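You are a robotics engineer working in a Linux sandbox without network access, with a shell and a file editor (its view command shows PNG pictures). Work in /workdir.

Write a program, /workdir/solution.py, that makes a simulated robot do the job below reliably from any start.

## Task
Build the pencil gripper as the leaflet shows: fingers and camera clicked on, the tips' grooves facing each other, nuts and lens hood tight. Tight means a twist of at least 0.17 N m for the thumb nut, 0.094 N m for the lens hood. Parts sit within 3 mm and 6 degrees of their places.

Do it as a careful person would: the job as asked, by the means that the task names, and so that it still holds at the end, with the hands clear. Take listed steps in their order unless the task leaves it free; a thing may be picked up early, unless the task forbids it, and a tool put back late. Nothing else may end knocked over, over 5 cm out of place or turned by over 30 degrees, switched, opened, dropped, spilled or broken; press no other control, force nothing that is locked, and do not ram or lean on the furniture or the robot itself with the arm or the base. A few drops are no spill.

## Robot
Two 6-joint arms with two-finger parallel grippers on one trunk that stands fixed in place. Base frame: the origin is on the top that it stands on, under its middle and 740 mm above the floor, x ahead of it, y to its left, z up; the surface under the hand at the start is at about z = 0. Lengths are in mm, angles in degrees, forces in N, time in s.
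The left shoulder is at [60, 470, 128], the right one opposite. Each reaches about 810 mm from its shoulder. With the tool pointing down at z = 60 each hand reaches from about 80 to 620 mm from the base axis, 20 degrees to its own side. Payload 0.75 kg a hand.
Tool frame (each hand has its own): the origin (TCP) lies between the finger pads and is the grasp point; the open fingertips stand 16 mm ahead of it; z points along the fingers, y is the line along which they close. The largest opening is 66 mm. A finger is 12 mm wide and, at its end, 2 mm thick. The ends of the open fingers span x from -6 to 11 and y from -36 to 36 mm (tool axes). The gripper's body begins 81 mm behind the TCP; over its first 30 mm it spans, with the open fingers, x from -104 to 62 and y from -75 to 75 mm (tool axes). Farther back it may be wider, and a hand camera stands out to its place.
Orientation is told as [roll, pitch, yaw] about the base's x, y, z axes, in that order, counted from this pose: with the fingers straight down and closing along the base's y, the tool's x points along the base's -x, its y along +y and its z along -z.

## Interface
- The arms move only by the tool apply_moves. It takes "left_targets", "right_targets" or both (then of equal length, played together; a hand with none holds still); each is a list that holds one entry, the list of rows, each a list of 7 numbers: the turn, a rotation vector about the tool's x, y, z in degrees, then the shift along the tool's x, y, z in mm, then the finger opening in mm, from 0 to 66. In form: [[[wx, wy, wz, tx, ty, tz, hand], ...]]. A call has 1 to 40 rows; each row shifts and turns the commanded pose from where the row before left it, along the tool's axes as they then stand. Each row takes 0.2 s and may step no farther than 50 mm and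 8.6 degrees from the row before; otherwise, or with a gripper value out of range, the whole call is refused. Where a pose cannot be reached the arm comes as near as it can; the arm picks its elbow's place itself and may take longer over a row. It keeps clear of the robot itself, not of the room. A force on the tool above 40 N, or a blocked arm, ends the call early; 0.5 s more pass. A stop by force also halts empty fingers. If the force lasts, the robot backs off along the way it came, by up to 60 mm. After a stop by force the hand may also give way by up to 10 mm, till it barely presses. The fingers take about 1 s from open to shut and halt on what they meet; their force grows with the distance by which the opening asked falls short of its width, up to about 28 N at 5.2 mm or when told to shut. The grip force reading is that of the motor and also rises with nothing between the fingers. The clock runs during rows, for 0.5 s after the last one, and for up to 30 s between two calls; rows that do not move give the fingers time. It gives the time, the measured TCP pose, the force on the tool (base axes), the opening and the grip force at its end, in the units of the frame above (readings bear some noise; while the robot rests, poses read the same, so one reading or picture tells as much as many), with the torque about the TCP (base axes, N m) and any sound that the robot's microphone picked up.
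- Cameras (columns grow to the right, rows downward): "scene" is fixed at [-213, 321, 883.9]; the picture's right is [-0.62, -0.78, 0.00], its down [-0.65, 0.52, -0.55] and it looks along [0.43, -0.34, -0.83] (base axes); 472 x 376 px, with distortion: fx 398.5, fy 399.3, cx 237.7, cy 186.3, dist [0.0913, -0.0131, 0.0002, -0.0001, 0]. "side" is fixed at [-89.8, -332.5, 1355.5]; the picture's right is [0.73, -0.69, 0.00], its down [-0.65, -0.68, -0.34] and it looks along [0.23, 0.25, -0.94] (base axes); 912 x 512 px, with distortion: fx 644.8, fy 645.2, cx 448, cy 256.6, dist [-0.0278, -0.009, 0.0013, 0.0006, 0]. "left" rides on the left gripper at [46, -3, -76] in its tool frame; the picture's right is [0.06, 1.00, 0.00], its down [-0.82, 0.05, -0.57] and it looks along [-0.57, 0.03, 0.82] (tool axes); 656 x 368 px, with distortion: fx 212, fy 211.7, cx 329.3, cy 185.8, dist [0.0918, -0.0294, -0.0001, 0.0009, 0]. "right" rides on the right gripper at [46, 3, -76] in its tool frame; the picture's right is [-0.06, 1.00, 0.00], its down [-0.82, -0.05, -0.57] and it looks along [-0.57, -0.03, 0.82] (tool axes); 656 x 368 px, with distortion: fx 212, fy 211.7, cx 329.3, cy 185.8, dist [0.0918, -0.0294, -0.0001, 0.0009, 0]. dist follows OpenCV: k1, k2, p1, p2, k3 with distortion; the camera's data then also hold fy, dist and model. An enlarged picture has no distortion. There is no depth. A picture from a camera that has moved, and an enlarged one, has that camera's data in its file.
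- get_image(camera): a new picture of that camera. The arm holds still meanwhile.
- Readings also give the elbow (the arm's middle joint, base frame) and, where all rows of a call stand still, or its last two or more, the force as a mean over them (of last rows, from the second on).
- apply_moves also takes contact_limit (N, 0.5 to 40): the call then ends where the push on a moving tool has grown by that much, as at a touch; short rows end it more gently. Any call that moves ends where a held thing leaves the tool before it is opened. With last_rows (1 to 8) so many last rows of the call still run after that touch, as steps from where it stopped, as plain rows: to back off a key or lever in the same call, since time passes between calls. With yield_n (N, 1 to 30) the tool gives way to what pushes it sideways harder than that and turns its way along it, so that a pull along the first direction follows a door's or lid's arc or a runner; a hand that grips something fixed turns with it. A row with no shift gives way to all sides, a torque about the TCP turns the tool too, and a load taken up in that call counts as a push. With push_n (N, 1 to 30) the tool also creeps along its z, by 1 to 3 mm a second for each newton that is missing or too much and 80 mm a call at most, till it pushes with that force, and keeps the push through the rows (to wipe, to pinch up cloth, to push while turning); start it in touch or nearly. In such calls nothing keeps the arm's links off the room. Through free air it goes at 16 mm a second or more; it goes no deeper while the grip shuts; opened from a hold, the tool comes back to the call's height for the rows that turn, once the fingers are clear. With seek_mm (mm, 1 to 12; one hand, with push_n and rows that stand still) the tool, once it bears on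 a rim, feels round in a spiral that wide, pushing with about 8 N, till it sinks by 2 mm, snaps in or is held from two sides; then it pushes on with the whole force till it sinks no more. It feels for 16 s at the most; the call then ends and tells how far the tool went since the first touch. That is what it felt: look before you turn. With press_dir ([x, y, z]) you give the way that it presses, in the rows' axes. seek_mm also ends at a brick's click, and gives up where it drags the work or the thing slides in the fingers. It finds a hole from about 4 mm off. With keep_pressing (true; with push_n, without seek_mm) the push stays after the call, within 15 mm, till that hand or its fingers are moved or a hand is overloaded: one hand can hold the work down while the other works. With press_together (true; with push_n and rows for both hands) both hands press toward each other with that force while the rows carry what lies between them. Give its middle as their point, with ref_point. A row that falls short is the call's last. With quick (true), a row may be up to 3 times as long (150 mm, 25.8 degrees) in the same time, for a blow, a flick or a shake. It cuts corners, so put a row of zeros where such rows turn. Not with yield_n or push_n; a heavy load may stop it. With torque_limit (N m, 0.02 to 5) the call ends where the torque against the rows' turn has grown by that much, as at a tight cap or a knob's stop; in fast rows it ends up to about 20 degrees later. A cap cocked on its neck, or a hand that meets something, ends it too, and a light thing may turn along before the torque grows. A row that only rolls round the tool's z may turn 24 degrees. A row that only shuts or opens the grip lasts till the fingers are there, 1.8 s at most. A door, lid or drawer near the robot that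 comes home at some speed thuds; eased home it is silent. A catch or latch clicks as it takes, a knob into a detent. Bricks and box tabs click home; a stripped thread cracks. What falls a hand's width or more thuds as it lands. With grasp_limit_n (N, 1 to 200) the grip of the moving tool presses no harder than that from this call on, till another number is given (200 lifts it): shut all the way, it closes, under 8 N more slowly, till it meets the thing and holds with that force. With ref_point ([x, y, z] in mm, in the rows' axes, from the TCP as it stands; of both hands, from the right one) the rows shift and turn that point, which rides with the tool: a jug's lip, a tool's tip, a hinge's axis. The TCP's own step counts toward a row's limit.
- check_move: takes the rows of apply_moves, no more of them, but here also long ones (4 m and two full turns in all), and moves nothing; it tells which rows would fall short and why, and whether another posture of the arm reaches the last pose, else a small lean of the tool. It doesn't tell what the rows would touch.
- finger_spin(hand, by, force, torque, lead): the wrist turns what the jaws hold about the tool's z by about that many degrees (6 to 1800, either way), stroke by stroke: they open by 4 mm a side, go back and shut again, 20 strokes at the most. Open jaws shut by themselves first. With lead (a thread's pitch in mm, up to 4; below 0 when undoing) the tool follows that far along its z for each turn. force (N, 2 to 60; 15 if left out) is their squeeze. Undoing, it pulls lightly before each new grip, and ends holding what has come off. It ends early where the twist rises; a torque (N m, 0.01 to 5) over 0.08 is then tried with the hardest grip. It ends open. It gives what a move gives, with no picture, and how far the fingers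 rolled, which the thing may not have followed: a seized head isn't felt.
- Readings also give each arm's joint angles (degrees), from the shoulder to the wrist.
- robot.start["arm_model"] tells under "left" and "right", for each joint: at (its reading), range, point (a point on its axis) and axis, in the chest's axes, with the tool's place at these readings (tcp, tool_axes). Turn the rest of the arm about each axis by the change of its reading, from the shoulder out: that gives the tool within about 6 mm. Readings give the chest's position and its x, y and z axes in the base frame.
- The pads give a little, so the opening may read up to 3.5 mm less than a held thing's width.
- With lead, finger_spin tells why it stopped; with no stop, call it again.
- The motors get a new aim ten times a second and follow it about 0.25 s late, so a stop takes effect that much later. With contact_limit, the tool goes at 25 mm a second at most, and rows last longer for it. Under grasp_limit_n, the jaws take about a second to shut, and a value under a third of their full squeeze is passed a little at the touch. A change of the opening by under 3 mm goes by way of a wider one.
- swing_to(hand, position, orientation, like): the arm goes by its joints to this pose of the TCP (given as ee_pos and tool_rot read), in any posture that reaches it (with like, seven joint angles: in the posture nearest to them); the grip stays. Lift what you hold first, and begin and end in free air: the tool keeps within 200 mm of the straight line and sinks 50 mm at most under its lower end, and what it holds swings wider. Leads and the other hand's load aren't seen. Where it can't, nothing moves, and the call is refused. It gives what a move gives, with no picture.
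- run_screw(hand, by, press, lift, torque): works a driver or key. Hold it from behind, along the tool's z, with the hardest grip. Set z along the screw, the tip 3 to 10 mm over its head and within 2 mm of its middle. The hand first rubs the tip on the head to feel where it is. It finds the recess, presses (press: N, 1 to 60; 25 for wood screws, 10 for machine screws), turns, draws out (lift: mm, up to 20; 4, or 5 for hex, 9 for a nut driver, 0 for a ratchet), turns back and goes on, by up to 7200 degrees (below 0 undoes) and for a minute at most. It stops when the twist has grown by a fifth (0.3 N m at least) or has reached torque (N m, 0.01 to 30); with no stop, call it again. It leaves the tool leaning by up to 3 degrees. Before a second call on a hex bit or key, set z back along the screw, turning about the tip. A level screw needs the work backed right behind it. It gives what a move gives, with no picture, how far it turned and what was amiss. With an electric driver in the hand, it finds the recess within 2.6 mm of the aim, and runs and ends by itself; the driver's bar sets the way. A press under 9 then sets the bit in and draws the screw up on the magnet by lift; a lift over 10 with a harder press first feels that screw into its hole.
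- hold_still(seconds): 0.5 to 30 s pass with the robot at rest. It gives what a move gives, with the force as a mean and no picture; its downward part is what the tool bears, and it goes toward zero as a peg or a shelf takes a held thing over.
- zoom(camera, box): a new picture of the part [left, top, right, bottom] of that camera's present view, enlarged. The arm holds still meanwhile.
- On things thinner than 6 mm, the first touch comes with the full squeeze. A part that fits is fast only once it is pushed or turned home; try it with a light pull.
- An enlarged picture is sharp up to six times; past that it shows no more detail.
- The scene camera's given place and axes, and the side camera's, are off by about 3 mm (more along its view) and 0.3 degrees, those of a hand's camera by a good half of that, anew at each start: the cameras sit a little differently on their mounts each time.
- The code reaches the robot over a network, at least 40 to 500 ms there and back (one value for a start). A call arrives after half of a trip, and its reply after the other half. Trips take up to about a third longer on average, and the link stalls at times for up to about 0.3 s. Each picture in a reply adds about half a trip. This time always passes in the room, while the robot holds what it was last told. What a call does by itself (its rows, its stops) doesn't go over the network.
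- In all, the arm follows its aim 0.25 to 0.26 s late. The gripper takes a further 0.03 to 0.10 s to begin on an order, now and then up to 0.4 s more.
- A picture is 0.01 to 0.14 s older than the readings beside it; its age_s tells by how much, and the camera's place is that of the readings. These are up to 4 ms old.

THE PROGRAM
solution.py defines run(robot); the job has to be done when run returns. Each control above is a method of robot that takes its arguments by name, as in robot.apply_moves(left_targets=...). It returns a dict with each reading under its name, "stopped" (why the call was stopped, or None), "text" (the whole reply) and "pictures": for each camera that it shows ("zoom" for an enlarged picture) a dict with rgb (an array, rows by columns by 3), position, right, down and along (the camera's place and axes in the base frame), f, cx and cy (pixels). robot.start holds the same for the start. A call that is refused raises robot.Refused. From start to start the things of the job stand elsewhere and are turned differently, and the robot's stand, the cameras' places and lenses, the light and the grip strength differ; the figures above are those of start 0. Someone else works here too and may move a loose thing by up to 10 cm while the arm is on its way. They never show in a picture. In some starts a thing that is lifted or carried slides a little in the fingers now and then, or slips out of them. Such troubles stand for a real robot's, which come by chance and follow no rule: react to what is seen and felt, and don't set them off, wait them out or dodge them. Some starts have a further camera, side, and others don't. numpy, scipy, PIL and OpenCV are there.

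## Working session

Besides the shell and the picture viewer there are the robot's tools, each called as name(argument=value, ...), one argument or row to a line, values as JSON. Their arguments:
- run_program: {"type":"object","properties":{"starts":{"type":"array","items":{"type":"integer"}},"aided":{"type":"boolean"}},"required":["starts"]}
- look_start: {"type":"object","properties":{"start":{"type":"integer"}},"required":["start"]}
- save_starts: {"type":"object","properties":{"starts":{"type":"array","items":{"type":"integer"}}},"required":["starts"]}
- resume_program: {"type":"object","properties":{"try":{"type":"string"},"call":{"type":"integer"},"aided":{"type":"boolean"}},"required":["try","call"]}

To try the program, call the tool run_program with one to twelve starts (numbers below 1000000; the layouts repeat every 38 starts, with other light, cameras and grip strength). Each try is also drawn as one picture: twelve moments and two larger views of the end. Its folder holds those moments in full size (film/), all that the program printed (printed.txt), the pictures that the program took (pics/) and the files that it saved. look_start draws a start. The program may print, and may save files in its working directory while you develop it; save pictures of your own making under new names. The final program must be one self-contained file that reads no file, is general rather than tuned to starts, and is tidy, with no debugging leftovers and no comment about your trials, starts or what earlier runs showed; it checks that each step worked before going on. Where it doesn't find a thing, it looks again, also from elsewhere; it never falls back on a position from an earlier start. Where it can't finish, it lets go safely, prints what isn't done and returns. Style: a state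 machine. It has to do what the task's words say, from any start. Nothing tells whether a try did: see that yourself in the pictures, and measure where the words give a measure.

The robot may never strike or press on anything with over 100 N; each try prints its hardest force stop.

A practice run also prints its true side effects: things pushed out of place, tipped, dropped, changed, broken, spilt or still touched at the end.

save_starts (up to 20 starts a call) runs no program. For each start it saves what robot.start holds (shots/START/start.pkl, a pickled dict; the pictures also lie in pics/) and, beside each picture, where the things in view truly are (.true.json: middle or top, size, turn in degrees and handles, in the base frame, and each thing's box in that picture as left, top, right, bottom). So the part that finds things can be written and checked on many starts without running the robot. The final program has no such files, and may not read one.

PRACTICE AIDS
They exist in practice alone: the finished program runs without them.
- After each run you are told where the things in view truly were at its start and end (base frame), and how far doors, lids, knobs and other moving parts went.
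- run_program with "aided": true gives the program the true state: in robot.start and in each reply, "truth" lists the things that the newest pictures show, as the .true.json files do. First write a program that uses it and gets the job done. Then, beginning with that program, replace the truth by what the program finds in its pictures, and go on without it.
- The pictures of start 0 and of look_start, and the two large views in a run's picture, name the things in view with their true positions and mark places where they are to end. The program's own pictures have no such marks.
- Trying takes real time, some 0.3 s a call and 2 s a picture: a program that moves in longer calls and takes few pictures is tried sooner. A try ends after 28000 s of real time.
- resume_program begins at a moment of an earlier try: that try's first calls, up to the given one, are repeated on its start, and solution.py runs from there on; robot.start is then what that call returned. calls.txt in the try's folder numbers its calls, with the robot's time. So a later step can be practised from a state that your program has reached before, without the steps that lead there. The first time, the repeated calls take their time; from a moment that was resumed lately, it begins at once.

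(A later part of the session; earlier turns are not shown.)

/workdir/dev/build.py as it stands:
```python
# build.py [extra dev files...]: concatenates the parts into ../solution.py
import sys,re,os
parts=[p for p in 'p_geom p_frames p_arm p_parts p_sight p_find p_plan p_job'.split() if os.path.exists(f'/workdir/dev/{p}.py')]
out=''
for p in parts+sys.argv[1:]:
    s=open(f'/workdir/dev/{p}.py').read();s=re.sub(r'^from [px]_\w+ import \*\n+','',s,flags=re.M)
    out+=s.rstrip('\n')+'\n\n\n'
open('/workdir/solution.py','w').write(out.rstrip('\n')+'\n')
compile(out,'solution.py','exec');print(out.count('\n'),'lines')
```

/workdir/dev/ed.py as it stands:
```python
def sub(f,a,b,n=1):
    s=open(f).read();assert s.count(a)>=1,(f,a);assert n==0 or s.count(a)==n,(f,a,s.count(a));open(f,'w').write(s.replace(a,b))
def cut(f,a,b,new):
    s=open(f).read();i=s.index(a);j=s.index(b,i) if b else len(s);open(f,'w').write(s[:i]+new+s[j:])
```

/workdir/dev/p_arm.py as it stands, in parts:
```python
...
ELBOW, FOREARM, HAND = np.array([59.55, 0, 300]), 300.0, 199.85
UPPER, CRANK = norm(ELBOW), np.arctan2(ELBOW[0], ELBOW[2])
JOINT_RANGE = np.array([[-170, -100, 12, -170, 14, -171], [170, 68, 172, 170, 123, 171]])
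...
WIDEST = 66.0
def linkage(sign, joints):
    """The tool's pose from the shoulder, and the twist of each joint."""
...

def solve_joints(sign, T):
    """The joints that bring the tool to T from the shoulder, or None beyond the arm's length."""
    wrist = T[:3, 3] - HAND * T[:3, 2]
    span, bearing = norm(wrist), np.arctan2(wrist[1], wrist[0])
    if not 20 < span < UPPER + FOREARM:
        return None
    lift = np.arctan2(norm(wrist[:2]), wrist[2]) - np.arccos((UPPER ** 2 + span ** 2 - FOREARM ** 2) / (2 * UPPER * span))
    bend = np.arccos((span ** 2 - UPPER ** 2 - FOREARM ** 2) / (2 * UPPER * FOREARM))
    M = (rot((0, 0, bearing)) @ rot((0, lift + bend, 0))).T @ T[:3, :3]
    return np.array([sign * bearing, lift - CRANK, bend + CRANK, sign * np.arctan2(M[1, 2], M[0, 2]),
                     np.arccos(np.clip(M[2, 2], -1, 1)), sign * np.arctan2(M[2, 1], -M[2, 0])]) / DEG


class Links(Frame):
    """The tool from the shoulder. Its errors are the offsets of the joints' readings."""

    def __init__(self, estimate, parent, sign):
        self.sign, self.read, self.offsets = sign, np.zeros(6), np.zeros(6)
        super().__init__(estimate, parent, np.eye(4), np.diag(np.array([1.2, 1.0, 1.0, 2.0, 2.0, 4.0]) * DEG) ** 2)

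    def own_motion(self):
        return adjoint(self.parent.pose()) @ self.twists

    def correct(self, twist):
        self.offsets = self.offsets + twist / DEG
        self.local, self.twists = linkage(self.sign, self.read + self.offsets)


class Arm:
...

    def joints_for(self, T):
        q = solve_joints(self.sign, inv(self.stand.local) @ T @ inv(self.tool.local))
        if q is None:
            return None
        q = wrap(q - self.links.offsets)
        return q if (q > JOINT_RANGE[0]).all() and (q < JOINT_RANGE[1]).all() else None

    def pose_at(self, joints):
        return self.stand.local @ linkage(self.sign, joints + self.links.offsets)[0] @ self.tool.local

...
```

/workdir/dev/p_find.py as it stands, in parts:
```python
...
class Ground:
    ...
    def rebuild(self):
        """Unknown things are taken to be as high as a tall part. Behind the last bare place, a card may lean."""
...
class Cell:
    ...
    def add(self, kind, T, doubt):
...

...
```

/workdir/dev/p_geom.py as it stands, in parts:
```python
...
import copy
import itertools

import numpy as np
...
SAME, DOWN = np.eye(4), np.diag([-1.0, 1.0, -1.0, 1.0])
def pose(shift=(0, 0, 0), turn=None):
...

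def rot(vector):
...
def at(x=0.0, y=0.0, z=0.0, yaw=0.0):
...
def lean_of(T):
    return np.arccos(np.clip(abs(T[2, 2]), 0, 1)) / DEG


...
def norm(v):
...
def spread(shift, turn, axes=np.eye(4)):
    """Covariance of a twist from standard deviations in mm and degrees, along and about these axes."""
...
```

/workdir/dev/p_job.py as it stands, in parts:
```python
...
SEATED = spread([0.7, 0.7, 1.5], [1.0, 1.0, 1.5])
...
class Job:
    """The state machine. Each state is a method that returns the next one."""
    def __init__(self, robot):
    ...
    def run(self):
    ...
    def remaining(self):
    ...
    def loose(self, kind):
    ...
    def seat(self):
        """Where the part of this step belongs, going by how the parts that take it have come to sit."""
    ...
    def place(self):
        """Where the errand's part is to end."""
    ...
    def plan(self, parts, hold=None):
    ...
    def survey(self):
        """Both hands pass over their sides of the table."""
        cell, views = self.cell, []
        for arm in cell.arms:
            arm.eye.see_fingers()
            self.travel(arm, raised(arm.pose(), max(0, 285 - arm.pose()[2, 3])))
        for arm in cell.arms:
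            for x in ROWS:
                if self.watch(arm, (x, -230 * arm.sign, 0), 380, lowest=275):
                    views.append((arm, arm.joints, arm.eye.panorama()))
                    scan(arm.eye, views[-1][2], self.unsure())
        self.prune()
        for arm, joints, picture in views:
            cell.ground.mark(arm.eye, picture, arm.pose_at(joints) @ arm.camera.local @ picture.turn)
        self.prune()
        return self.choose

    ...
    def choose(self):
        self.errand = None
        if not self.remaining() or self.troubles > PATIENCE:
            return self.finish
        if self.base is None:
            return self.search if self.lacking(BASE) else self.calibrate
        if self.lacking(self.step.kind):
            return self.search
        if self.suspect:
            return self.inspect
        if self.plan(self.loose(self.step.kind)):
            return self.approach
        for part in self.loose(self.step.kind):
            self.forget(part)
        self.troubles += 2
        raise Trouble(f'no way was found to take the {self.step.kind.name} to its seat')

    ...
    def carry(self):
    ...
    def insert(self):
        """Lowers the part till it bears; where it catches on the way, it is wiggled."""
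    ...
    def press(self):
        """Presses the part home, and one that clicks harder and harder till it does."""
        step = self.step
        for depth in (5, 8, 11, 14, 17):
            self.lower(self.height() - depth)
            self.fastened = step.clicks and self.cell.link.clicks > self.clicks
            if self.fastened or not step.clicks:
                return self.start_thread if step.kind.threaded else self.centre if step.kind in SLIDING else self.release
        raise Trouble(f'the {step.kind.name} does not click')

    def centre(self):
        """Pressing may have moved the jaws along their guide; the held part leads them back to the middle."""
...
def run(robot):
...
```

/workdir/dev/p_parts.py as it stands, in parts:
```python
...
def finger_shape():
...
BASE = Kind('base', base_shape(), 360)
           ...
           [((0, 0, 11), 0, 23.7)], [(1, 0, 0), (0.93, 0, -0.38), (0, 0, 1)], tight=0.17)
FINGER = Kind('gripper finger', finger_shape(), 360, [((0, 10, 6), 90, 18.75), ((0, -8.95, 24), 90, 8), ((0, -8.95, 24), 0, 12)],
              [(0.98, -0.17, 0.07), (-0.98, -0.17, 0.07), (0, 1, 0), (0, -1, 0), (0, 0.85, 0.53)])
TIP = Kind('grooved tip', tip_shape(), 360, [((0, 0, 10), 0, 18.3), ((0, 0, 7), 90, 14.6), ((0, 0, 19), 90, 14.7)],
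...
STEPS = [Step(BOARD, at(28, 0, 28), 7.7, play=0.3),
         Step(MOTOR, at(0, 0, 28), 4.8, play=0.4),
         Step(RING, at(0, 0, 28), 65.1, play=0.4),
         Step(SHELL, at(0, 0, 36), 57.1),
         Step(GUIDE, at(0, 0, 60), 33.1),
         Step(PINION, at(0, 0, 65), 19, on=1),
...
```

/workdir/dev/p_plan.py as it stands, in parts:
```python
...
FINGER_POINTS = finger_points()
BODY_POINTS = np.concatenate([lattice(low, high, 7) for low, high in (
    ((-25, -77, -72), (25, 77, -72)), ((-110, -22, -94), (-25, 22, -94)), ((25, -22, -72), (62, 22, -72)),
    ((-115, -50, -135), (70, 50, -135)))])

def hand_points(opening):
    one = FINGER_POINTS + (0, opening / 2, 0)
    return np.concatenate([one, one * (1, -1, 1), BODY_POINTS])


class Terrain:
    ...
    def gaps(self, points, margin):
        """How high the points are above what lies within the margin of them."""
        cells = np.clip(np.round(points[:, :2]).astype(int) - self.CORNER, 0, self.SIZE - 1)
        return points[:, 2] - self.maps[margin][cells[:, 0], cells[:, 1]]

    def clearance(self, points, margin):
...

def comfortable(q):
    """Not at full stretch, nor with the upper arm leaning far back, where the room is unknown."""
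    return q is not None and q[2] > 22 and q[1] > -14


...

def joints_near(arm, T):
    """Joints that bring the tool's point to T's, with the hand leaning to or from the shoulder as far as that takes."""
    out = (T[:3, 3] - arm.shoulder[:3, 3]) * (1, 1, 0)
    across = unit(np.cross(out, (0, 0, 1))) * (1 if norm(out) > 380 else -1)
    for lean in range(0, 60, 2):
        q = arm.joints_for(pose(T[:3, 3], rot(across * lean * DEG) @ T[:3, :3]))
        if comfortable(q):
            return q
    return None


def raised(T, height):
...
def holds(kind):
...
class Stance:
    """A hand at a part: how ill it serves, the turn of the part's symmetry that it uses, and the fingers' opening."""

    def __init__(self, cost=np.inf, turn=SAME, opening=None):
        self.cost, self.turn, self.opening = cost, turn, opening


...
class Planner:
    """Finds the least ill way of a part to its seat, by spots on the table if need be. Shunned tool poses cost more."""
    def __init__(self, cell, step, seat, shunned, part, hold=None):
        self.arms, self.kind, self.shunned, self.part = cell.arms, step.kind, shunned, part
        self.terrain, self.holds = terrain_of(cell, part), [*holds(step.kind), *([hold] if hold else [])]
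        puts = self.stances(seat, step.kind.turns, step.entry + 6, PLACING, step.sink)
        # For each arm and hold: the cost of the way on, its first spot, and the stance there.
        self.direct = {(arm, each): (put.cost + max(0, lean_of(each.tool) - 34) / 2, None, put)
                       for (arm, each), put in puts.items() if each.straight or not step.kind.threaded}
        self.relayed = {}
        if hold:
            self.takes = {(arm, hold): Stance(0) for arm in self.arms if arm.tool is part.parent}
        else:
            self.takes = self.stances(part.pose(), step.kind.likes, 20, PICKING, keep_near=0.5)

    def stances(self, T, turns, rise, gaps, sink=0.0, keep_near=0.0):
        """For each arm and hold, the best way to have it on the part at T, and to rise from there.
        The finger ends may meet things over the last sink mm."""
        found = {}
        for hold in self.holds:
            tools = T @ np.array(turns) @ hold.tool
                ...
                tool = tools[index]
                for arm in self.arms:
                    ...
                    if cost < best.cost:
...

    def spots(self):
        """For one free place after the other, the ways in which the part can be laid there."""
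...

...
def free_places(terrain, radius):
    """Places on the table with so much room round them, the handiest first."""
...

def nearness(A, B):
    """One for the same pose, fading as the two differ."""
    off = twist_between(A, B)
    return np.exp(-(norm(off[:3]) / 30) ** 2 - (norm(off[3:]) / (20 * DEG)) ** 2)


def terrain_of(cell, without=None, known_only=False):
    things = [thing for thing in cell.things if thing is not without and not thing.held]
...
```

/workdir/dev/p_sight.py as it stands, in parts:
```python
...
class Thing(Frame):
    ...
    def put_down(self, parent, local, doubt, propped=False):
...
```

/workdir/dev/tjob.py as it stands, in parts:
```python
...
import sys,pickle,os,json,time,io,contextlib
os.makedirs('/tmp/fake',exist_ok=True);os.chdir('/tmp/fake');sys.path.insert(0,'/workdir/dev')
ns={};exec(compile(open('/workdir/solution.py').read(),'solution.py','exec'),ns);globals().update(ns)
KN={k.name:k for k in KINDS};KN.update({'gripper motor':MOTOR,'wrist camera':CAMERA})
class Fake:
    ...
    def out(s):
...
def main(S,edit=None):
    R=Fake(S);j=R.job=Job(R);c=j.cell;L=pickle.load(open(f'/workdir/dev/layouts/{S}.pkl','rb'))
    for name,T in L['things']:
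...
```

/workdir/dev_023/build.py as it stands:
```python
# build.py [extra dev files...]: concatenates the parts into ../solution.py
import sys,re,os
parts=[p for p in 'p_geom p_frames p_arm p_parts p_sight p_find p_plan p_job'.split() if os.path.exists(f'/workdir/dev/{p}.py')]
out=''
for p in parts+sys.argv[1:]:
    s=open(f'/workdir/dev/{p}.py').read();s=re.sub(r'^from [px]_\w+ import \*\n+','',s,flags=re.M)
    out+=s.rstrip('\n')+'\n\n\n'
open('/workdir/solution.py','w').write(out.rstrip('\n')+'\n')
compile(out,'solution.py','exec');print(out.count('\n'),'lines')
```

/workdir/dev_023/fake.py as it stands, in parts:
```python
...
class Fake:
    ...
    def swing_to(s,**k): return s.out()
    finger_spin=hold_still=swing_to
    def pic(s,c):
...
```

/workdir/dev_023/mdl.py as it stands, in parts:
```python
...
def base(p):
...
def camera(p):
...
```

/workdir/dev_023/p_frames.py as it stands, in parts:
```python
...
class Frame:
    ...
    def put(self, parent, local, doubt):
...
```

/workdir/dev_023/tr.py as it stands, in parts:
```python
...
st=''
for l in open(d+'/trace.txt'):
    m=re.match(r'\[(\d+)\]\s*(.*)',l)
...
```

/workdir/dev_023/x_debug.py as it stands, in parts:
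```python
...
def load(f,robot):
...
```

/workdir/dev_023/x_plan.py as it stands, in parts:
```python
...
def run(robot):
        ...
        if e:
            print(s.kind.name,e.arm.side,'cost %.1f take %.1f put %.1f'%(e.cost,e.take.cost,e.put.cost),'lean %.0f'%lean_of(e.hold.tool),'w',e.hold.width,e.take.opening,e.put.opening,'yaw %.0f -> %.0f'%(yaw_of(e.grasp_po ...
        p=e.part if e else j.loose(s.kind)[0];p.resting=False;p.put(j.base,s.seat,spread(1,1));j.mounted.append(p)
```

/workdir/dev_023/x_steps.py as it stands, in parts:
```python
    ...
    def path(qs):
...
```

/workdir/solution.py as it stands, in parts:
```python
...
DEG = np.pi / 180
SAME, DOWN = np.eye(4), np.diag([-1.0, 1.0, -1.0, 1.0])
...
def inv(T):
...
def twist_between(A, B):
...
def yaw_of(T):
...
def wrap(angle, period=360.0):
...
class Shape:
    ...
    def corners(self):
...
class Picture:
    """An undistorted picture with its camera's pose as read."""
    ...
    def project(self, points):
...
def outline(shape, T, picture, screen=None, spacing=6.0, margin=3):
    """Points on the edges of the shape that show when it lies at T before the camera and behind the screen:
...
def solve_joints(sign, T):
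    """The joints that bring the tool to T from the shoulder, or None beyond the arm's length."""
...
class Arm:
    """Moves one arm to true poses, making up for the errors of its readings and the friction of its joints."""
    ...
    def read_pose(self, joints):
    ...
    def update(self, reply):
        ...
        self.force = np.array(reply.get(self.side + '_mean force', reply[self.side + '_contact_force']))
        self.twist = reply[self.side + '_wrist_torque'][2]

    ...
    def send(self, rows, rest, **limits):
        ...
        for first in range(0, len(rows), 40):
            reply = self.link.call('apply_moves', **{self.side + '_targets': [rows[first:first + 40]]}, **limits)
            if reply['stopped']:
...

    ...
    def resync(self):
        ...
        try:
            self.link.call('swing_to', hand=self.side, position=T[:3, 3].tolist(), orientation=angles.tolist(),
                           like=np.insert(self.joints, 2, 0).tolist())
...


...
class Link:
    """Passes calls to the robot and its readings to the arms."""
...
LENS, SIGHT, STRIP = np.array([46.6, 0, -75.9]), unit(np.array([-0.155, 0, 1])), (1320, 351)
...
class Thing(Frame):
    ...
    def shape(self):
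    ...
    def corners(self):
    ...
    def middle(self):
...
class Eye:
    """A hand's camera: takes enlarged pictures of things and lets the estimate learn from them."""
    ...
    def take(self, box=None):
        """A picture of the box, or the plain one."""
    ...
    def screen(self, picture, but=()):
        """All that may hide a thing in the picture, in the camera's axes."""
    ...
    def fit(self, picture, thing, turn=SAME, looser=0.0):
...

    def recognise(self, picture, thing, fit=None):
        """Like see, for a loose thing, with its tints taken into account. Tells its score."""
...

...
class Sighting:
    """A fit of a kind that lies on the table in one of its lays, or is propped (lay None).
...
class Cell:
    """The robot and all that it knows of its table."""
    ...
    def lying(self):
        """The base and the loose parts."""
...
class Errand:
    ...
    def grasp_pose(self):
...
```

```bash
cd /workdir/dev; cat > tplan.py <<'E'
# tplan.py LAYOUT [kind words]: can each part, lying every way, be brought to its seat?
import sys;sys.path.insert(0,'/workdir/dev')
from tjob import *
S=int(sys.argv[1]);rng=np.random.default_rng(S)
R=Fake(S);j=R.job=Job(R);c=j.cell;L=pickle.load(open(f'/workdir/dev/layouts/{S}.pkl','rb'))
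for name,T in L['things']:
    t=c.add(KN[name],T,spread(.1,.1));t.score=.9;t.resting=t.kind.rest is not None
c.ground.seen,c.ground.bare=L['seen'],L['bare'];c.ground.rebuild();j.base=j.loose(BASE)[0];done=set()
for st in STEPS:
    k=st.kind;part=j.loose(k)[0];home=part.pose();part.resting=False
    if k not in done and (len(sys.argv)<3 or any(w in k.name for w in sys.argv[2:])):
        done.add(k);ter=terrain_of(c,part);P=list(free_places(ter,k.radius+10));out=[];t0=time.process_time()
        for n,lay in enumerate(k.lays[1:]):
            res=[]
            for i in range(4):
                p=P[rng.integers(len(P))];part.local=at(*p,0,rng.uniform(0,360))@at(*-carry(lay,k.centre)[:2])@lay
                hops=0;first=None
                while hops<5:
                    if not j.plan([part]): hops=-1;break
                    e=j.errand;first=first or e.cost;hops+=1
                    if e.spot is None: break
                    part.local=e.spot@e.put.turn
                res.append('X' if hops<0 else f'{hops}:{first:.0f}/{lean_of(e.hold.tool):.0f}')
            out.append(f'[{n+1}] '+' '.join(res))
        print(S,'%-8s %3.0fs'%(k.name.split()[-1],time.process_time()-t0),' | '.join(out),flush=True)
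    part.put_down(j.base,st.seat,SEATED);j.mounted[st]=part
E
export OMP_NUM_THREADS=1 OPENBLAS_NUM_THREADS=1; (timeout 570 python tplan.py 2 > /tmp/p2.txt 2>&1 & timeout 570 python tplan.py 5 > /tmp/p5.txt 2>&1; wait); cat /tmp/p2.txt /tmp/p5.txt
```

```text
2 board     35s [1] 2:13/40 2:12/40 1:10/40 2:13/40
2 motor     13s [1] 2:8/0 2:8/0 2:8/0 2:8/0
2 ring       0s 
2 shell     17s [1] 1:8/40 1:8/40 1:8/40 1:8/40 | [2] X X X X
2 guide     44s [1] 1:8/40 1:8/40 1:8/40 1:8/40 | [2] X X X X | [3] 2:16/40 2:18/40 2:16/40 2:16/40
2 pinion    29s [1] 2:9/0 2:9/0 2:9/0 2:9/0
2 jaw      250s [1] 2:13/40 2:10/0 1:9/40 1:9/40 | [2] 3:13/0 2:11/0 3:13/0 3:13/0
2 cover      1s [1] 1:2/0 1:2/0 1:2/0 1:2/0
2 bearing   50s [1] 1:8/40 2:11/40 1:8/40 1:8/40
5 board     33s [1] 2:13/40 1:10/40 2:12/40 2:13/40
5 motor     16s [1] 2:8/0 2:9/0 3:11/0 2:8/0
5 ring       0s 
5 shell     21s [1] 1:8/40 2:11/40 1:8/40 1:8/40 | [2] X X X X
5 guide     44s [1] 2:8/0 2:13/40 1:8/40 2:8/0 | [2] X X X X | [3] X 2:16/40 2:16/40 X
5 pinion    26s [1] 2:10/0 2:9/0 2:9/0 2:9/0
5 jaw      154s [1] 3:15/0 3:13/0 2:11/0 1:9/40 | [2] 3:13/0 3:13/0 2:9/0 2:9/0
5 cover      1s [1] 1:1/0 1:1/0 1:1/0 1:1/0
5 bearing   60s [1] 2:8/0 2:8/0 2:13/40 2:12/40
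5 nut      192s [1] 3:11/0 2:8/0 2:8/0 3:13/0 | [2] 2:7/0 2:7/0 2:7/0 2:7/0 | [3] 3:16/0 3:16/0 3:16/0 3:16/0
```

```bash
cd /workdir/dev; export OMP_NUM_THREADS=1 OPENBLAS_NUM_THREADS=1; cp ../solution.py /tmp/sol_clean.py; (timeout 1500 python tplan.py 2 tip post camera hood > /tmp/p2.txt 2>&1 &) ; (timeout 1500 python tplan.py 5 finger > /tmp/p5.txt 2>&1 &) ; sleep 8
cat > x_debug.py <<'E'
from p_job import *
# dev only: trace to trace.txt, overlays to ov_*.jpg, states to state_*.pkl / pic_*.gz
import os,time,pickle,gzip
np.set_printoptions(precision=2,suppress=True,linewidth=200)
_T=open('trace.txt','w');_N=[0,0,0.];_T0=time.process_time()
def say(*a): print(f'[{_N[0]}]',*a,file=_T,flush=True)
def tw(t): return np.r_[t[:3],t[3:]/DEG].round(2)
_call=Link.call
def call(self,name,**k):
    r=_call(self,name,**k);_N[0]+=1
    if name in('apply_moves','finger_spin','hold_still','swing_to'):
        s=k.get('hand') or ('left' if 'left_targets' in k else 'right');a=[x for x in self.arms if x.side==s][0]
        more=[l for l in r['text'].split('\n') if not l.startswith(('left','right','chest','t:','stops so far','chest'))]
        qc=solve_joints(a.sign,inv(a.shoulder)@a.command)
        say('    ',name[:5],s[0],len(k.get(s+'_targets',[[]])[0]),a.pose()[:3,3].round(1),'lag',None if qc is None else wrap(qc-a.joints).round(2),'F',a.force.round(1),'' if not any(t.parent is a.tool for t in _C[0].things) else 'h %.1f'%[t for t in _C[0].things if t.parent is a.tool][0].pose()[2,3],'Mz',r[s+'_wrist_torque'][2],'w',a.width,'g',r[s+'_grasp_force'],{x:v for x,v in k.items() if not x.endswith('targets') and name!='swing_to'} or '',*more)
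    return r
Link.call=call
def dots(im,p,shape,X,screen,sp,c):
    for u,v in p.project(carry(X,outline(shape,X,p,screen,sp)[0])).round().astype(int):
        if 0<=v<im.shape[0] and 0<=u<im.shape[1]: im[v,u]=c
def bright(p): return (255*(p.rgb/255.)**.7).astype(np.uint8)
def save(im,name): _N[1]+=1;cv2.imwrite(f'ov_{_N[0]:04d}_{_N[1]:03d}_{name.split()[-1]}.jpg',im[...,::-1],[1,92])
def draw(picture,shape,T,screen,name,T0=None):
    im=bright(picture)
    if T0 is not None: dots(im,picture,shape,T0,screen,7,(255,0,255))
    dots(im,picture,shape,T,screen,3,(0,255,255));save(im,name)
_refit=Eye.refit
def refit(self,picture,thing,*a):
    T0=thing.pose();c0=self.cell.estimate.cov[thing.slot,thing.slot].copy();f=_refit(self,picture,thing,*a)
    if abs(c0-self.cell.estimate.cov[thing.slot,thing.slot]).max()>0: say('  LOOSE fit',thing.kind.name,tw(twist_between(T0,self.place(picture)@f.T)))
    return f
Eye.refit=refit
def logged(name):
    fn=getattr(Eye,name)
    def g(self,picture,thing,*a,fit=None):
        T0=inv(self.place(picture))@thing.pose();a=list(a)
        if a and isinstance(a[-1],Fit): fit=a.pop()
        f=fit or self.fit(picture,thing);sc=self.screen(picture,[thing]);r=fn(self,picture,thing,*a,fit=f)
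        if picture.size[0]!=STRIP[0]:
            say('  fit',self.name,thing.kind.name,'q %.2f n %d f %.0f'%(f.quality,f.length,picture.f),'moved',tw(twist_between(T0,f.T)),'score %.2f'%r if name=='recognise' else '')
            if name=='see' and (thing.kind is not BASE or f.quality<.6): draw(picture,thing.shape(),f.T,sc,thing.kind.name,T0)
        return r
    setattr(Eye,name,g)
logged('see');logged('recognise')
_enter=Sighting.enter
def enter(self,eye,picture,thing=None):
    r=_enter(self,eye,picture,thing)
    if picture.size[0]!=STRIP[0] or _J[0].base:
        say('  SIGHTED',self.kind.name,'lay',None if self.lay is None else [l is self.lay for l in self.kind.lays].index(True),r.middle().round(),'up',r.pose()[2,:3],'score %.2f q %.2f'%(self.score,self.fit.quality))
        if picture.size[0]!=STRIP[0]: draw(picture,r.shape(),self.fit.T,None,'new'+self.kind.name.split()[-1])
    return r
Sighting.enter=enter
_confirm=confirm
def confirm(eye,part):
    r=_confirm(eye,part)
    if not r: p=_P[0];draw(p,part.shape(),inv(eye.place(p))@part.pose(),None,'gone'+part.kind.name.split()[-1])
    return r
_pg=propped_guesses
def propped_guesses(eye,p,kind,terrain):
    t=time.process_time();r=_pg(eye,p,kind,terrain);im=bright(p)
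    for g in r: dots(im,p,kind.shape,g.fit.T,None,2,(255,255,0))
    say('  guesses %.0fs'%(time.process_time()-t),[(carry(g.T,kind.centre).round().tolist(),round(float(g.score),2)) for g in r])
    if r: save(im,'guess')
    return r
_scan=scan
def scan(eye,p,*a,**k):
    _scan(eye,p,*a,**k);im=bright(p)
    for t in eye.cell.lying(): dots(im,p,t.shape(),inv(eye.place(p))@t.pose(),None,2,(0,255,255))
    save(im,'pan')
def groundmap(c):
    G=c.ground;im=np.dstack([np.minimum(G.height*3,255),G.bare*90,G.seen*90]).astype(np.uint8);im=cv2.resize(im,None,fx=2,fy=2,interpolation=0)
    for t in c.things: cv2.polylines(im,[((cv2.convexHull(t.corners()[:,:2].astype(np.float32))[:,0]-G.CORNER)/2)[:,::-1].astype(np.int32)],True,(255,255,255))
    cv2.imwrite(f'ground_{_N[0]:04d}.png',im[::-1,::-1][70:480,140:-140,::-1])
def calib(a): say('  calib',a.side,a.links.offsets.round(2),tw(twist_between(a.shoulder,a.stand.local)),tw(twist_between(a.mount,a.camera.local)),tw(twist_between(np.eye(4),a.tool.local)))
_C=[None];_J=[None];_P=[None];_S=[''];_ci=Cell.__init__;_ji=Job.__init__
def ci(self,robot): _C[0]=self;_ci(self,robot)
def ji(self,robot): _J[0]=self;_ji(self,robot)
Cell.__init__=ci;Job.__init__=ji
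def traced(name):
    f=getattr(Job,name)
    def g(self,*a):
        e=self.errand;_S[0]=name;st=self.step if self.remaining() else None
        say('==',name,STEPS.index(st) if st else 19,'cpu %.0f'%time.process_time(),*a)
        if name in('approach','grasp') or name=='carry' and e.take.opening is None: say('   plan',e.arm.side,e.part.kind.name,e.part.pose()[:3,3].round(),'tilt %.0f'%lean_of(e.part.pose()),'cost %.1f'%e.cost,'lean %.0f'%lean_of(e.hold.tool),'w %.1f'%e.hold.width,'open',e.take.opening,e.put.opening,'yaw %.0f'%yaw_of(e.grasp_pose()@DOWN),'RELAY %s'%e.spot[:3,3].round() if e.spot is not None else '')
        if name in('insert','press','release','start_thread','centre') and e.part.held: say('   part vs seat',tw(twist_between(self.place(),e.part.pose())),'in hand',tw(twist_between(inv(e.hold.tool),e.part.local)))
        r=f(self,*a)
        if name=='verify' and st in self.mounted: say('   MOUNTED',e.part.kind.name,tw(twist_between(st.seat,e.part.local)),'base',self.base.pose()[:3,3],'%.2f'%yaw_of(self.base.pose()));calib(e.arm)
        if name in('survey','search'): say('   things',[(t.kind.name.split()[-1],*map(int,t.pose()[:2,3]),round(float(t.score),2)) for t in self.cell.lying() if name=='survey' or t.kind is st.kind]);groundmap(self.cell)
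        return r
    setattr(Job,name,g)
for n in 'survey search calibrate choose approach grasp review carry rethink set_down lay_aside align insert wiggle press centre start_thread run_down tighten release verify inspect finish recover back_off return_to_thread let_go report'.split(): traced(n)

KN={k.name:k for k in globals().copy().values() if isinstance(k,Kind)}
class P(pickle.Pickler):
    def persistent_id(s,o):
        if isinstance(o,Kind) and KN.get(o.name) is o: return o.name
        if isinstance(o,Step): return 'step %d'%STEPS.index(o)
        if o is _C[0].link.robot: return 'robot'
        if isinstance(o,type) and globals().get(o.__name__) is o: return 'class '+o.__name__
    def reducer_override(s,o):
        if isinstance(o,Picture): return object.__new__,(Picture,),{k:v for k,v in o.__dict__.items() if k in('f','centre','size','read','turn')}
        if isinstance(o,Eye): return object.__new__,(Eye,),dict(o.__dict__,data={'dist':o.data['dist']})
        if isinstance(o,Thing): return object.__new__,(Thing,),dict(o.__dict__,relief=None)
        if type(o).__name__ in globals() and globals()[type(o).__name__] is type(o): return object.__new__,(type(o),),o.__dict__
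        return NotImplemented
def load(f,robot):
    class U(pickle.Unpickler):
        def persistent_load(s,i): return robot if i=='robot' else globals()[i[6:]] if i.startswith('class ') else STEPS[int(i[5:])] if i.startswith('step ') else KN[i]
    return U(gzip.open(f,'rb')).load()
def dump(o,f):
    try:
        with gzip.open(f,'wb',1) as g: P(g).dump(o)
    except Exception as x: say('no state',x)
_choose=Job.choose
def choose(self):
    dump(self,f'state_{_N[0]}.gz');return _choose(self)
Job.choose=choose
def kept(name):
    fn=getattr(Eye,name)
    def g(self,*a,**k):
        p=_P[0]=fn(self,*a,**k);dump((_J[0],self,p,cv2.imencode('.jpg',p.rgb,[1,98,cv2.IMWRITE_JPEG_SAMPLING_FACTOR,0x111111])[1],_S[0]),f'pic_{_N[0]}.gz');return p
    setattr(Eye,name,g)
kept('aim');kept('panorama')
def resume(robot,f):
    j=_J[0]=load(f,robot);_C[0]=j.cell;_N[0]=int(f.split('_')[-1][:-3]);j.survey=j.choose;j.run()
E
cat > x_drop.py <<'E'
from x_debug import *
# dev only: lets the part go at a random moment of some carries, to practise recovery
_rng=[None];_send=Arm.send;_travel=Job.travel;_armed=[None];_done={}
def travel(self,arm,T,*a,**k):
    if _rng[0] is None: _rng[0]=np.random.default_rng(int(abs(arm.joints).sum()*1000))
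    if _S[0]=='carry' and self.step not in _done:
        _done[self.step]=1
        if _rng[0].random()<DROP_RATE: _armed[0]=_rng[0].uniform(.15,.9) if _rng[0].random()<.45 else _rng[0].uniform(.8,1.05)
    try: return _travel(self,arm,T,*a,**k)
    finally: _armed[0]=None
def send(self,rows,rest,**k):
    if _armed[0] is None or len(rows)<4: return _send(self,rows,rest,**k)
    n=int(_armed[0]*len(rows));_armed[0]=None;w=self.width+10;rows=rows+[[0.]*6+[0.]]*3
    rows=rows[:n]+[r[:6]+[min(w,66.)] for r in rows[n:n+4]];say('   INJECTED drop at row',n)
    o,self.opening=self.opening,min(w,66.);_send(self,rows,0);self.opening=o
    self.command,self.unsure=self.read_pose(self.joints),True
    return False
Job.travel=travel;Arm.send=send;DROP_RATE=.4
E
cat > ld.py <<'E'
# exec(open('ld.py').read()) with a dev build; j=state(run,call); j,eye,p=shot(run,call)
import os,sys,glob
os.environ['OMP_NUM_THREADS']=os.environ['OPENBLAS_NUM_THREADS']='1'
os.makedirs('/tmp/ld',exist_ok=True);os.chdir('/tmp/ld')
exec(compile(open('/workdir/solution.py').read(),'/workdir/solution.py','exec'))
def rundir(run): return glob.glob(f'/workdir/runs/{run}')[0]
def state(run,n):
    j=_J[0]=load(f'{rundir(run)}/state_{n}.gz',None);_C[0]=j.cell;return j
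def shot(run,n):
    j,eye,q,jpg,st=load(f'{rundir(run)}/pic_{n}.gz',None);_C[0]=j.cell;_J[0]=j;R=q.read
    p=Picture(dict(rgb=cv2.imdecode(jpg,1),f=q.f,cx=q.centre[0]+.5,cy=q.centre[1]+.5,position=R[:3,3],right=R[:3,0],down=R[:3,1],along=R[:3,2]));p.turn=q.turn
    return j,eye,p
def show(*ims,cols=2):
    h=max(i.shape[0] for i in ims);w=max(i.shape[1] for i in ims);ims=[np.pad(i,((0,h-i.shape[0]),(0,w-i.shape[1]),(0,0))) for i in ims];cols=min(cols,len(ims))
    while len(ims)%cols: ims.append(ims[0]*0)
    cv2.imwrite('/tmp/v.png',np.vstack([np.hstack(ims[i:i+cols]) for i in range(0,len(ims),cols)])[...,::-1])
E
python build.py x_debug x_drop
```

```text
2463 lines
```

```bash
sleep 240; cat /tmp/p2.txt /tmp/p5.txt; pgrep -f tplan
```

```text
6690
6692
6693
6694
```

```bash
sleep 120; cat /tmp/p2.txt /tmp/p5.txt; ps aux | grep tplan | head; which py-spy
```

```text
agent     6690  0.0  0.0   7696  3236 ?        S    12:16   0:00 timeout 1500 python tplan.py 2 tip post camera hood
agent     6692  0.0  0.0   7696  3272 ?        S    12:16   0:00 timeout 1500 python tplan.py 5 finger
agent     6739  0.0  0.0   4320  2636 ?        S    12:22   0:00 grep tplanwhich: no py-spy in (/usr/local/sbin:/usr/local/bin:/usr/sbin:/usr/bin:/sbin:/bin)
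```

```bash
pkill -f tplan.py; cd /workdir/dev; cat > /tmp/e.py <<'E'
import sys;sys.path.insert(0,'/workdir/dev')
from ed import *
cut('p_arm.py','def solve_joints(','class Links(','''def solve_joints(sign, T):
    """The joints that bring the tool from the shoulder to a pose, or to each of many; NaN beyond the arm's length."""
    wrist = T[..., :3, 3] - HAND * T[..., :3, 2]
    span, bearing = norm(wrist), np.arctan2(wrist[..., 1], wrist[..., 0])
    span = np.where((span > 20) & (span < UPPER + FOREARM), span, np.nan)
    lift = np.arctan2(norm(wrist[..., :2]), wrist[..., 2]) - np.arccos((UPPER ** 2 + span ** 2 - FOREARM ** 2) / (2 * UPPER * span))
    bend = np.arccos((span ** 2 - UPPER ** 2 - FOREARM ** 2) / (2 * UPPER * FOREARM))
    (cb, cp), (sb, sp) = np.cos([bearing, lift + bend]), np.sin([bearing, lift + bend])
    forearm = np.array([(cb * cp, sb * cp, -sp), (-sb, cb, 0 * cb), (cb * sp, sb * sp, cp)])
    M = np.einsum('ij...,...jk->ik...', forearm, T[..., :3, :3])
    return np.stack([sign * bearing, lift - CRANK, bend + CRANK, sign * np.arctan2(M[1, 2], M[0, 2]),
                     np.arccos(np.clip(M[2, 2], -1, 1)), sign * np.arctan2(M[2, 1], -M[2, 0])], -1) / DEG


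''')
cut('p_arm.py','    def joints_for(','    def pose_at(','''    def solve(self, T):
        return wrap(solve_joints(self.sign, inv(self.stand.local) @ T @ inv(self.tool.local)) - self.links.offsets)

    def joints_for(self, T):
        q = self.solve(T)
        return q if (q > JOINT_RANGE[0]).all() and (q < JOINT_RANGE[1]).all() else None

''')
sub('p_geom.py',"np.clip(abs(T[2, 2]), 0, 1)","np.clip(abs(T[..., 2, 2]), 0, 1)")
cut('p_plan.py','def comfortable(','def joints_near(','''def comfortable(q, spare=0):
    """Within the joints' range, not at full stretch, nor with the upper arm leaning far back, where the room is unknown."""
    return ((q > JOINT_RANGE[0] + spare) & (q < JOINT_RANGE[1] - spare)).all(-1) & (q[..., 2] > 22) & (q[..., 1] > -14)


def strain(arm, T):
    """How ill a pose, or each of many, suits an arm; infinite where it lies beyond it."""
    q, wrist = arm.solve(T), T[..., :3, 3] - HAND * T[..., :3, 2] - arm.shoulder[:3, 3]
    cost = np.maximum(0, norm(wrist) - 555) / 20 + np.maximum(0, 200 - norm(wrist[..., :2])) / 20 + 0.1 * (q[..., 5] / 170) ** 2
    return np.where(comfortable(q, 3.5), cost, np.inf)


''')
sub('p_plan.py',"q = arm.joints_for(pose(T[:3, 3], rot(across","q = arm.solve(pose(T[:3, 3], rot(across")
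cut('p_plan.py','        found = {}\n        for hold in self.holds:','    def spots(','''        found, tools = {}, T @ np.array(turns)[:, None] @ self.tools
        turn, hold = np.nonzero((tools[..., 2, 2] < -0.6) & (abs(tools[..., 2, 1]) < (0.7 if self.part.propped else 0.25)))
        tools = tools[turn, hold]
        for arm in self.arms:
            costs = (lean_of(tools) / 20 + np.maximum(strain(arm, tools), strain(arm, raised(tools, rise)))
                     + keep_near * (1 - nearness(raised(tools, 45), arm.pose()))
                     + sum(5 * nearness(tools, other) for who, other in self.shunned if who is arm))
            for i, (gap, margin, extra) in itertools.product(np.argsort(costs)[:np.isfinite(costs).sum()], gaps):
                key, opening = (arm, self.holds[hold[i]]), min(self.holds[hold[i]].width + 2 * gap, WIDEST)
                if key not in found or costs[i] + extra < found[key].cost:
                    if self.terrain.clearance(carry(tools[i], hand_points(opening)), margin) > 0.3 - sink:
                        found[key] = Stance(costs[i] + extra, turns[turn[i]], opening)
        return found

''')
sub('p_plan.py',"        puts = self.stances(seat,","        self.tools = np.array([each.tool for each in self.holds])\n        puts = self.stances(seat,")
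sub('p_plan.py',"def __init__(self, cost=np.inf, turn=SAME, opening=None):","def __init__(self, cost, turn=SAME, opening=None):")
cut('p_plan.py','def nearness(','def terrain_of(','''def nearness(A, B):
    """One for the same pose, fading as the two differ."""
    angle = np.arccos(np.clip(((A[..., :3, :3] * B[:3, :3]).sum((-2, -1)) - 1) / 2, -1, 1))
    return np.exp(-(norm(A[..., :3, 3] - B[:3, 3]) / 30) ** 2 - (angle / (20 * DEG)) ** 2)


''')
sub('p_plan.py','def hand_points(opening):','@functools.lru_cache\ndef hand_points(opening):')
sub('p_geom.py','import itertools\n','import functools\nimport itertools\n')
sub('p_plan.py','''        cells = np.clip(np.round(points[:, :2]).astype(int) - self.CORNER, 0, self.SIZE - 1)
        return points[:, 2] - self.maps[margin][cells[:, 0], cells[:, 1]]
''','''        x, y = ((points[:, k] + (0.5 - self.CORNER[k])).astype(int) for k in (0, 1))
        return points[:, 2] - self.maps[margin].take(x * self.SIZE[1] + y, mode='clip')
''')
sub('x_debug.py',"None if qc is None else wrap(qc-a.joints).round(2)","wrap(qc-a.joints).round(2)")
E
python /tmp/e.py; python build.py; export OMP_NUM_THREADS=1 OPENBLAS_NUM_THREADS=1; python -c "
from p_job import *
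import timeit
print(len(hand_points(30)),len(FINGER_POINTS),len(BODY_POINTS))
q=np.array([10,20,60,5,80,30.]);T=linkage(1,q)[0];print(solve_joints(1,T),solve_joints(1,np.array([T,T,raised(T,900)])))
print(timeit.timeit(lambda:solve_joints(1,T),number=1000),timeit.timeit(lambda:carry(T,hand_points(30)),number=1000))
"; (timeout 500 python tplan.py 2 tip post camera hood > /tmp/p2.txt 2>&1 & timeout 500 python tplan.py 5 finger nut > /tmp/p5.txt 2>&1; wait); cat /tmp/p2.txt /tmp/p5.txt
```

```text
2316 lines
2539 858 823
[10. 20. 60.  5. 80. 30.] [[10. 20. 60.  5. 80. 30.]
 [10. 20. 60.  5. 80. 30.]
 [10. nan nan nan nan nan]]
0.03719191799973487 0.025100286002270877
2 tip       94s [1] 1:8/40 2:11/40 2:11/40 2:9/8 | [2] 2:9/8 2:9/8 1:8/40 1:9/40 | [3] 2:12/40 1:9/40 1:9/40 1:10/40 | [4] 2:11/8 2:9/8 3:13/8 2:9/8
2 post       3s [1] 2:11/8 2:11/8 2:11/8 2:11/8
2 camera    19s [1] 3:13/0 3:13/0 2:10/0 3:14/0 | [2] 3:15/0 3:15/0 3:15/0 3:15/0 | [3] 3:17/0 3:17/0 3:17/0 3:17/0
2 hood       5s [1] X 2:10/0 3:13/0 2:10/0
5 nut       28s [1] 2:8/0 2:9/0 2:8/0 3:12/0 | [2] 2:7/0 2:7/0 2:7/0 2:7/0 | [3] 3:16/0 3:16/0 3:16/0 3:16/0
5 finger   213s [1] X X X X | [2] X X X X | [3] 1:9/40 2:12/40 1:9/40 1:9/40 | [4] 2:9/0 2:9/0 1:8/40 2:11/40 | [5] 2:13/40 2:13/40 2:13/40 2:13/40
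```

```bash
cd /workdir/dev; export OMP_NUM_THREADS=1 OPENBLAS_NUM_THREADS=1; cat > /tmp/a.py <<'E'
import sys;sys.path.insert(0,'/workdir/dev')
from tjob import *
np.set_printoptions(precision=2,suppress=True,linewidth=200)
S=5;R=Fake(S);j=R.job=Job(R);c=j.cell;L=pickle.load(open(f'/workdir/dev/layouts/{S}.pkl','rb'))
for name,T in L['things']:
    t=c.add(KN[name],T,spread(.1,.1));t.score=.9;t.resting=t.kind.rest is not None
c.ground.seen,c.ground.bare=L['seen'],L['bare'];c.ground.rebuild();j.base=j.loose(BASE)[0]
for st in STEPS[:12]:
    part=j.loose(st.kind)[0];part.resting=False;part.put_down(j.base,st.seat,SEATED);j.mounted[st]=part
k=FINGER;part=j.loose(k)[0];lay=k.lays[1];print(lay, carry(lay,(0,-8.95,29)))
H=list(holds(k));P=(*range(-170, -30, 10), -45, *range(-32, 33, 8), 45, *range(40, 181, 10))
for yaw in (0,90):
    part.local=at(190,0,0,yaw)@at(*-carry(lay,k.centre)[:2])@lay
    p=Planner(c,j.step,j.seat(),[],part)
    nm=lambda h:(p.holds.index(h)//len(P),P[p.holds.index(h)%len(P)])
    print('takes',[(a.side[0],nm(h),round(float(s.cost),1)) for (a,h),s in p.takes.items()])
print('direct',[(a.side[0],nm(h),round(float(s[0]),1)) for (a,h),s in p.direct.items()])
E
python /tmp/a.py
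```

```text
[[-0.04  0.18  0.98  0.  ]
 [ 0.18  0.97 -0.17  0.  ]
 [-0.98  0.17 -0.07 10.02]
 [ 0.    0.    0.    1.  ]] [ 26.89 -13.61   6.46]
takes [('l', (4, -90), 1.0), ('l', (5, 90), 1.1), ('l', (4, -100), 1.1), ('l', (5, 100), 1.1), ('l', (4, -110), 1.5), ('l', (5, 110), 3.0), ('l', (5, 80), 1.7), ('l', (4, -80), 1.8), ('l', (4, -120), 4.9), ('l', (5, 70), 3.3), ('l', (4, -70), 2.9), ('l', (4, -60), 5.5), ('r', (4, -90), 1.1), ('r', (5, 90), 1.1), ('r', (5, 100), 1.1), ('r', (4, -100), 1.1), ('r', (4, -80), 1.4), ('r', (5, 80), 1.4), ('r', (5, 110), 3.0), ('r', (4, -110), 1.5), ('r', (4, -70), 1.8), ('r', (5, 70), 2.2), ('r', (4, -120), 4.9), ('r', (4, -60), 3.8)]
takes [('l', (5, 90), 1.0), ('l', (5, 100), 1.1), ('l', (4, -90), 1.1), ('l', (4, -100), 1.1), ('l', (5, 80), 1.4), ('l', (4, -80), 1.4), ('l', (5, 70), 2.2), ('l', (4, -70), 3.4), ('l', (4, -110), 2.0), ('l', (5, 110), 2.1), ('l', (4, -120), 6.8), ('l', (5, 120), 5.4), ('r', (4, -90), 1.0), ('r', (4, -100), 1.1), ('r', (5, 90), 1.1), ('r', (5, 100), 1.2), ('r', (4, -110), 1.4), ('r', (5, 110), 1.5), ('r', (4, -80), 1.6), ('r', (4, -120), 4.9), ('r', (5, 120), 3.5), ('r', (4, -70), 5.1)]
direct [('l', (4, 0), 0.0), ('l', (0, 0), 0.7), ('l', (2, 0), 0.0), ('l', (3, 0), 0.1), ('l', (1, 0), 0.8), ('l', (5, 0), 0.1), ('l', (4, 8), 0.4), ('l', (4, -8), 0.4), ('l', (0, 8), 1.1), ('l', (2, 8), 0.4), ('l', (0, -8), 1.1), ('l', (2, -8), 0.4), ('l', (3, 8), 0.4), ('l', (1, 8), 2.5), ('l', (3, -8), 0.5), ('l', (1, -8), 1.2), ('l', (5, 8), 0.5), ('l', (5, -8), 0.5), ('l', (4, 16), 0.8), ('l', (4, -16), 0.8), ('l', (0, 16), 0.8), ('l', (2, 16), 0.8), ('l', (0, -16), 2.8), ('l', (2, -16), 0.8), ('l', (3, 16), 0.8), ('l', (1, 16), 2.8), ('l', (3, -16), 0.9), ('l', (5, 16), 0.9), ('l', (1, -16), 0.9), ('l', (5, -16), 0.9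), ('l', (4, 24), 1.2), ('l', (0, 24), 1.2), ('l', (2, 24), 1.2), ('l', (4, -24), 1.2), ('l', (2, -24), 1.2), ('l', (3, 24), 1.2), ('l', (5, 24), 1.3), ('l', (3, -24), 1.3), ('l', (1, -24), 1.3), ('l', (5, -24), 1.3), ('l', (0, 32), 1.6), ('l', (2, 32), 1.6), ('l', (4, -32), 1.6), ('l', (2, -32), 1.6), ('l', (3, 32), 1.6), ('l', (5, 32), 1.6), ('l', (3, -32), 1.7), ('l', (1, -32), 1.7), ('l', (5, -32), 1.9), ('l', (2, 40), 5.0), ('l', (4, 32), 2.0), ('l', (4, -40), 5.0), ('l', (3, 40), 5.0), ('l', (2, -40), 5.0), ('l', (5, 40), 5.0), ('l', (3, -40), 5.1), ('l', (3, 45), 7.8), ('l', (4, -45), 7.8), ('l', (5, 45), 7.8), ('l', (2, -45), 7.8), ('l', (1, -40), 5.3), ('l', (0, 40), 5.4), ('l', (3, -45), 8.0), ('l', (2, 45), 8.0), ('l', (3, 50), 10.5), ('l', (5, 50), 10.5), ('l', (4, -50), 10.5), ('l', (2, -50), 10.5), ('l', (1, -45), 8.4), ('l', (0, 45), 8.5), ('r', (5, -40), 5.0), ('r', (4, 40), 5.1), ('r', (5, -45), 7.8), ('r', (4, 45), 7.8), ('r', (4, 32), 2.5), ('r', (5, -50), 10.5), ('r', (4, 50), 10.6), ('r', (5, -32), 2.7), ('r', (4, 24), 3.4), ('r', (5, -24), 3.6)]
```

```bash
cd /workdir/dev; export OMP_NUM_THREADS=1 OPENBLAS_NUM_THREADS=1; cat > /tmp/e.py <<'E'
import sys;sys.path.insert(0,'/workdir/dev')
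from ed import *
sub('p_parts.py',"""[((0, 10, 6), 90, 18.75), ((0, -8.95, 24), 90, 8), ((0, -8.95, 24), 0, 12)],
""","""
              [((0, 10, 6), 90, 18.75), ((0, -8.95, 24), 90, 8), ((0, -8.95, 24), 0, 12), ((0, 0.5, 5), 0, 34.7)],
""")
sub('p_parts.py',"finger_shape(), 360, \n","finger_shape(), 360,\n")
sub('tplan.py',"res.append('X' if","res.append(f'X{p.round()}' if")
E
python /tmp/e.py; python build.py;  (timeout 500 python tplan.py 2 hood camera > /tmp/p2.txt 2>&1 & timeout 500 python tplan.py 5 finger > /tmp/p5.txt 2>&1; wait); cat /tmp/p2.txt /tmp/p5.txt
```

```text
2317 lines
2 post       3s [1] 2:11/8 2:11/8 2:11/8 2:11/8
2 camera    15s [1] 2:10/0 3:13/0 2:10/0 2:10/0 | [2] X[ 165. -300.] 3:15/0 3:15/0 3:15/0 | [3] 3:17/0 3:17/0 3:17/0 3:17/0
2 hood       7s [1] 2:10/0 3:13/0 3:13/0 2:10/0
5 finger   173s [1] 3:16/0 3:16/0 2:11/0 3:16/0 | [2] 2:11/0 2:11/0 2:11/0 2:11/0 | [3] 2:9/0 1:9/40 2:12/40 1:9/40 | [4] 2:11/40 2:9/0 1:8/40 1:8/40 | [5] 3:13/0 2:13/40 2:13/40 3:14/0
```

```bash
cd /workdir/dev; python build.py x_debug x_drop
```

```text
2462 lines
```

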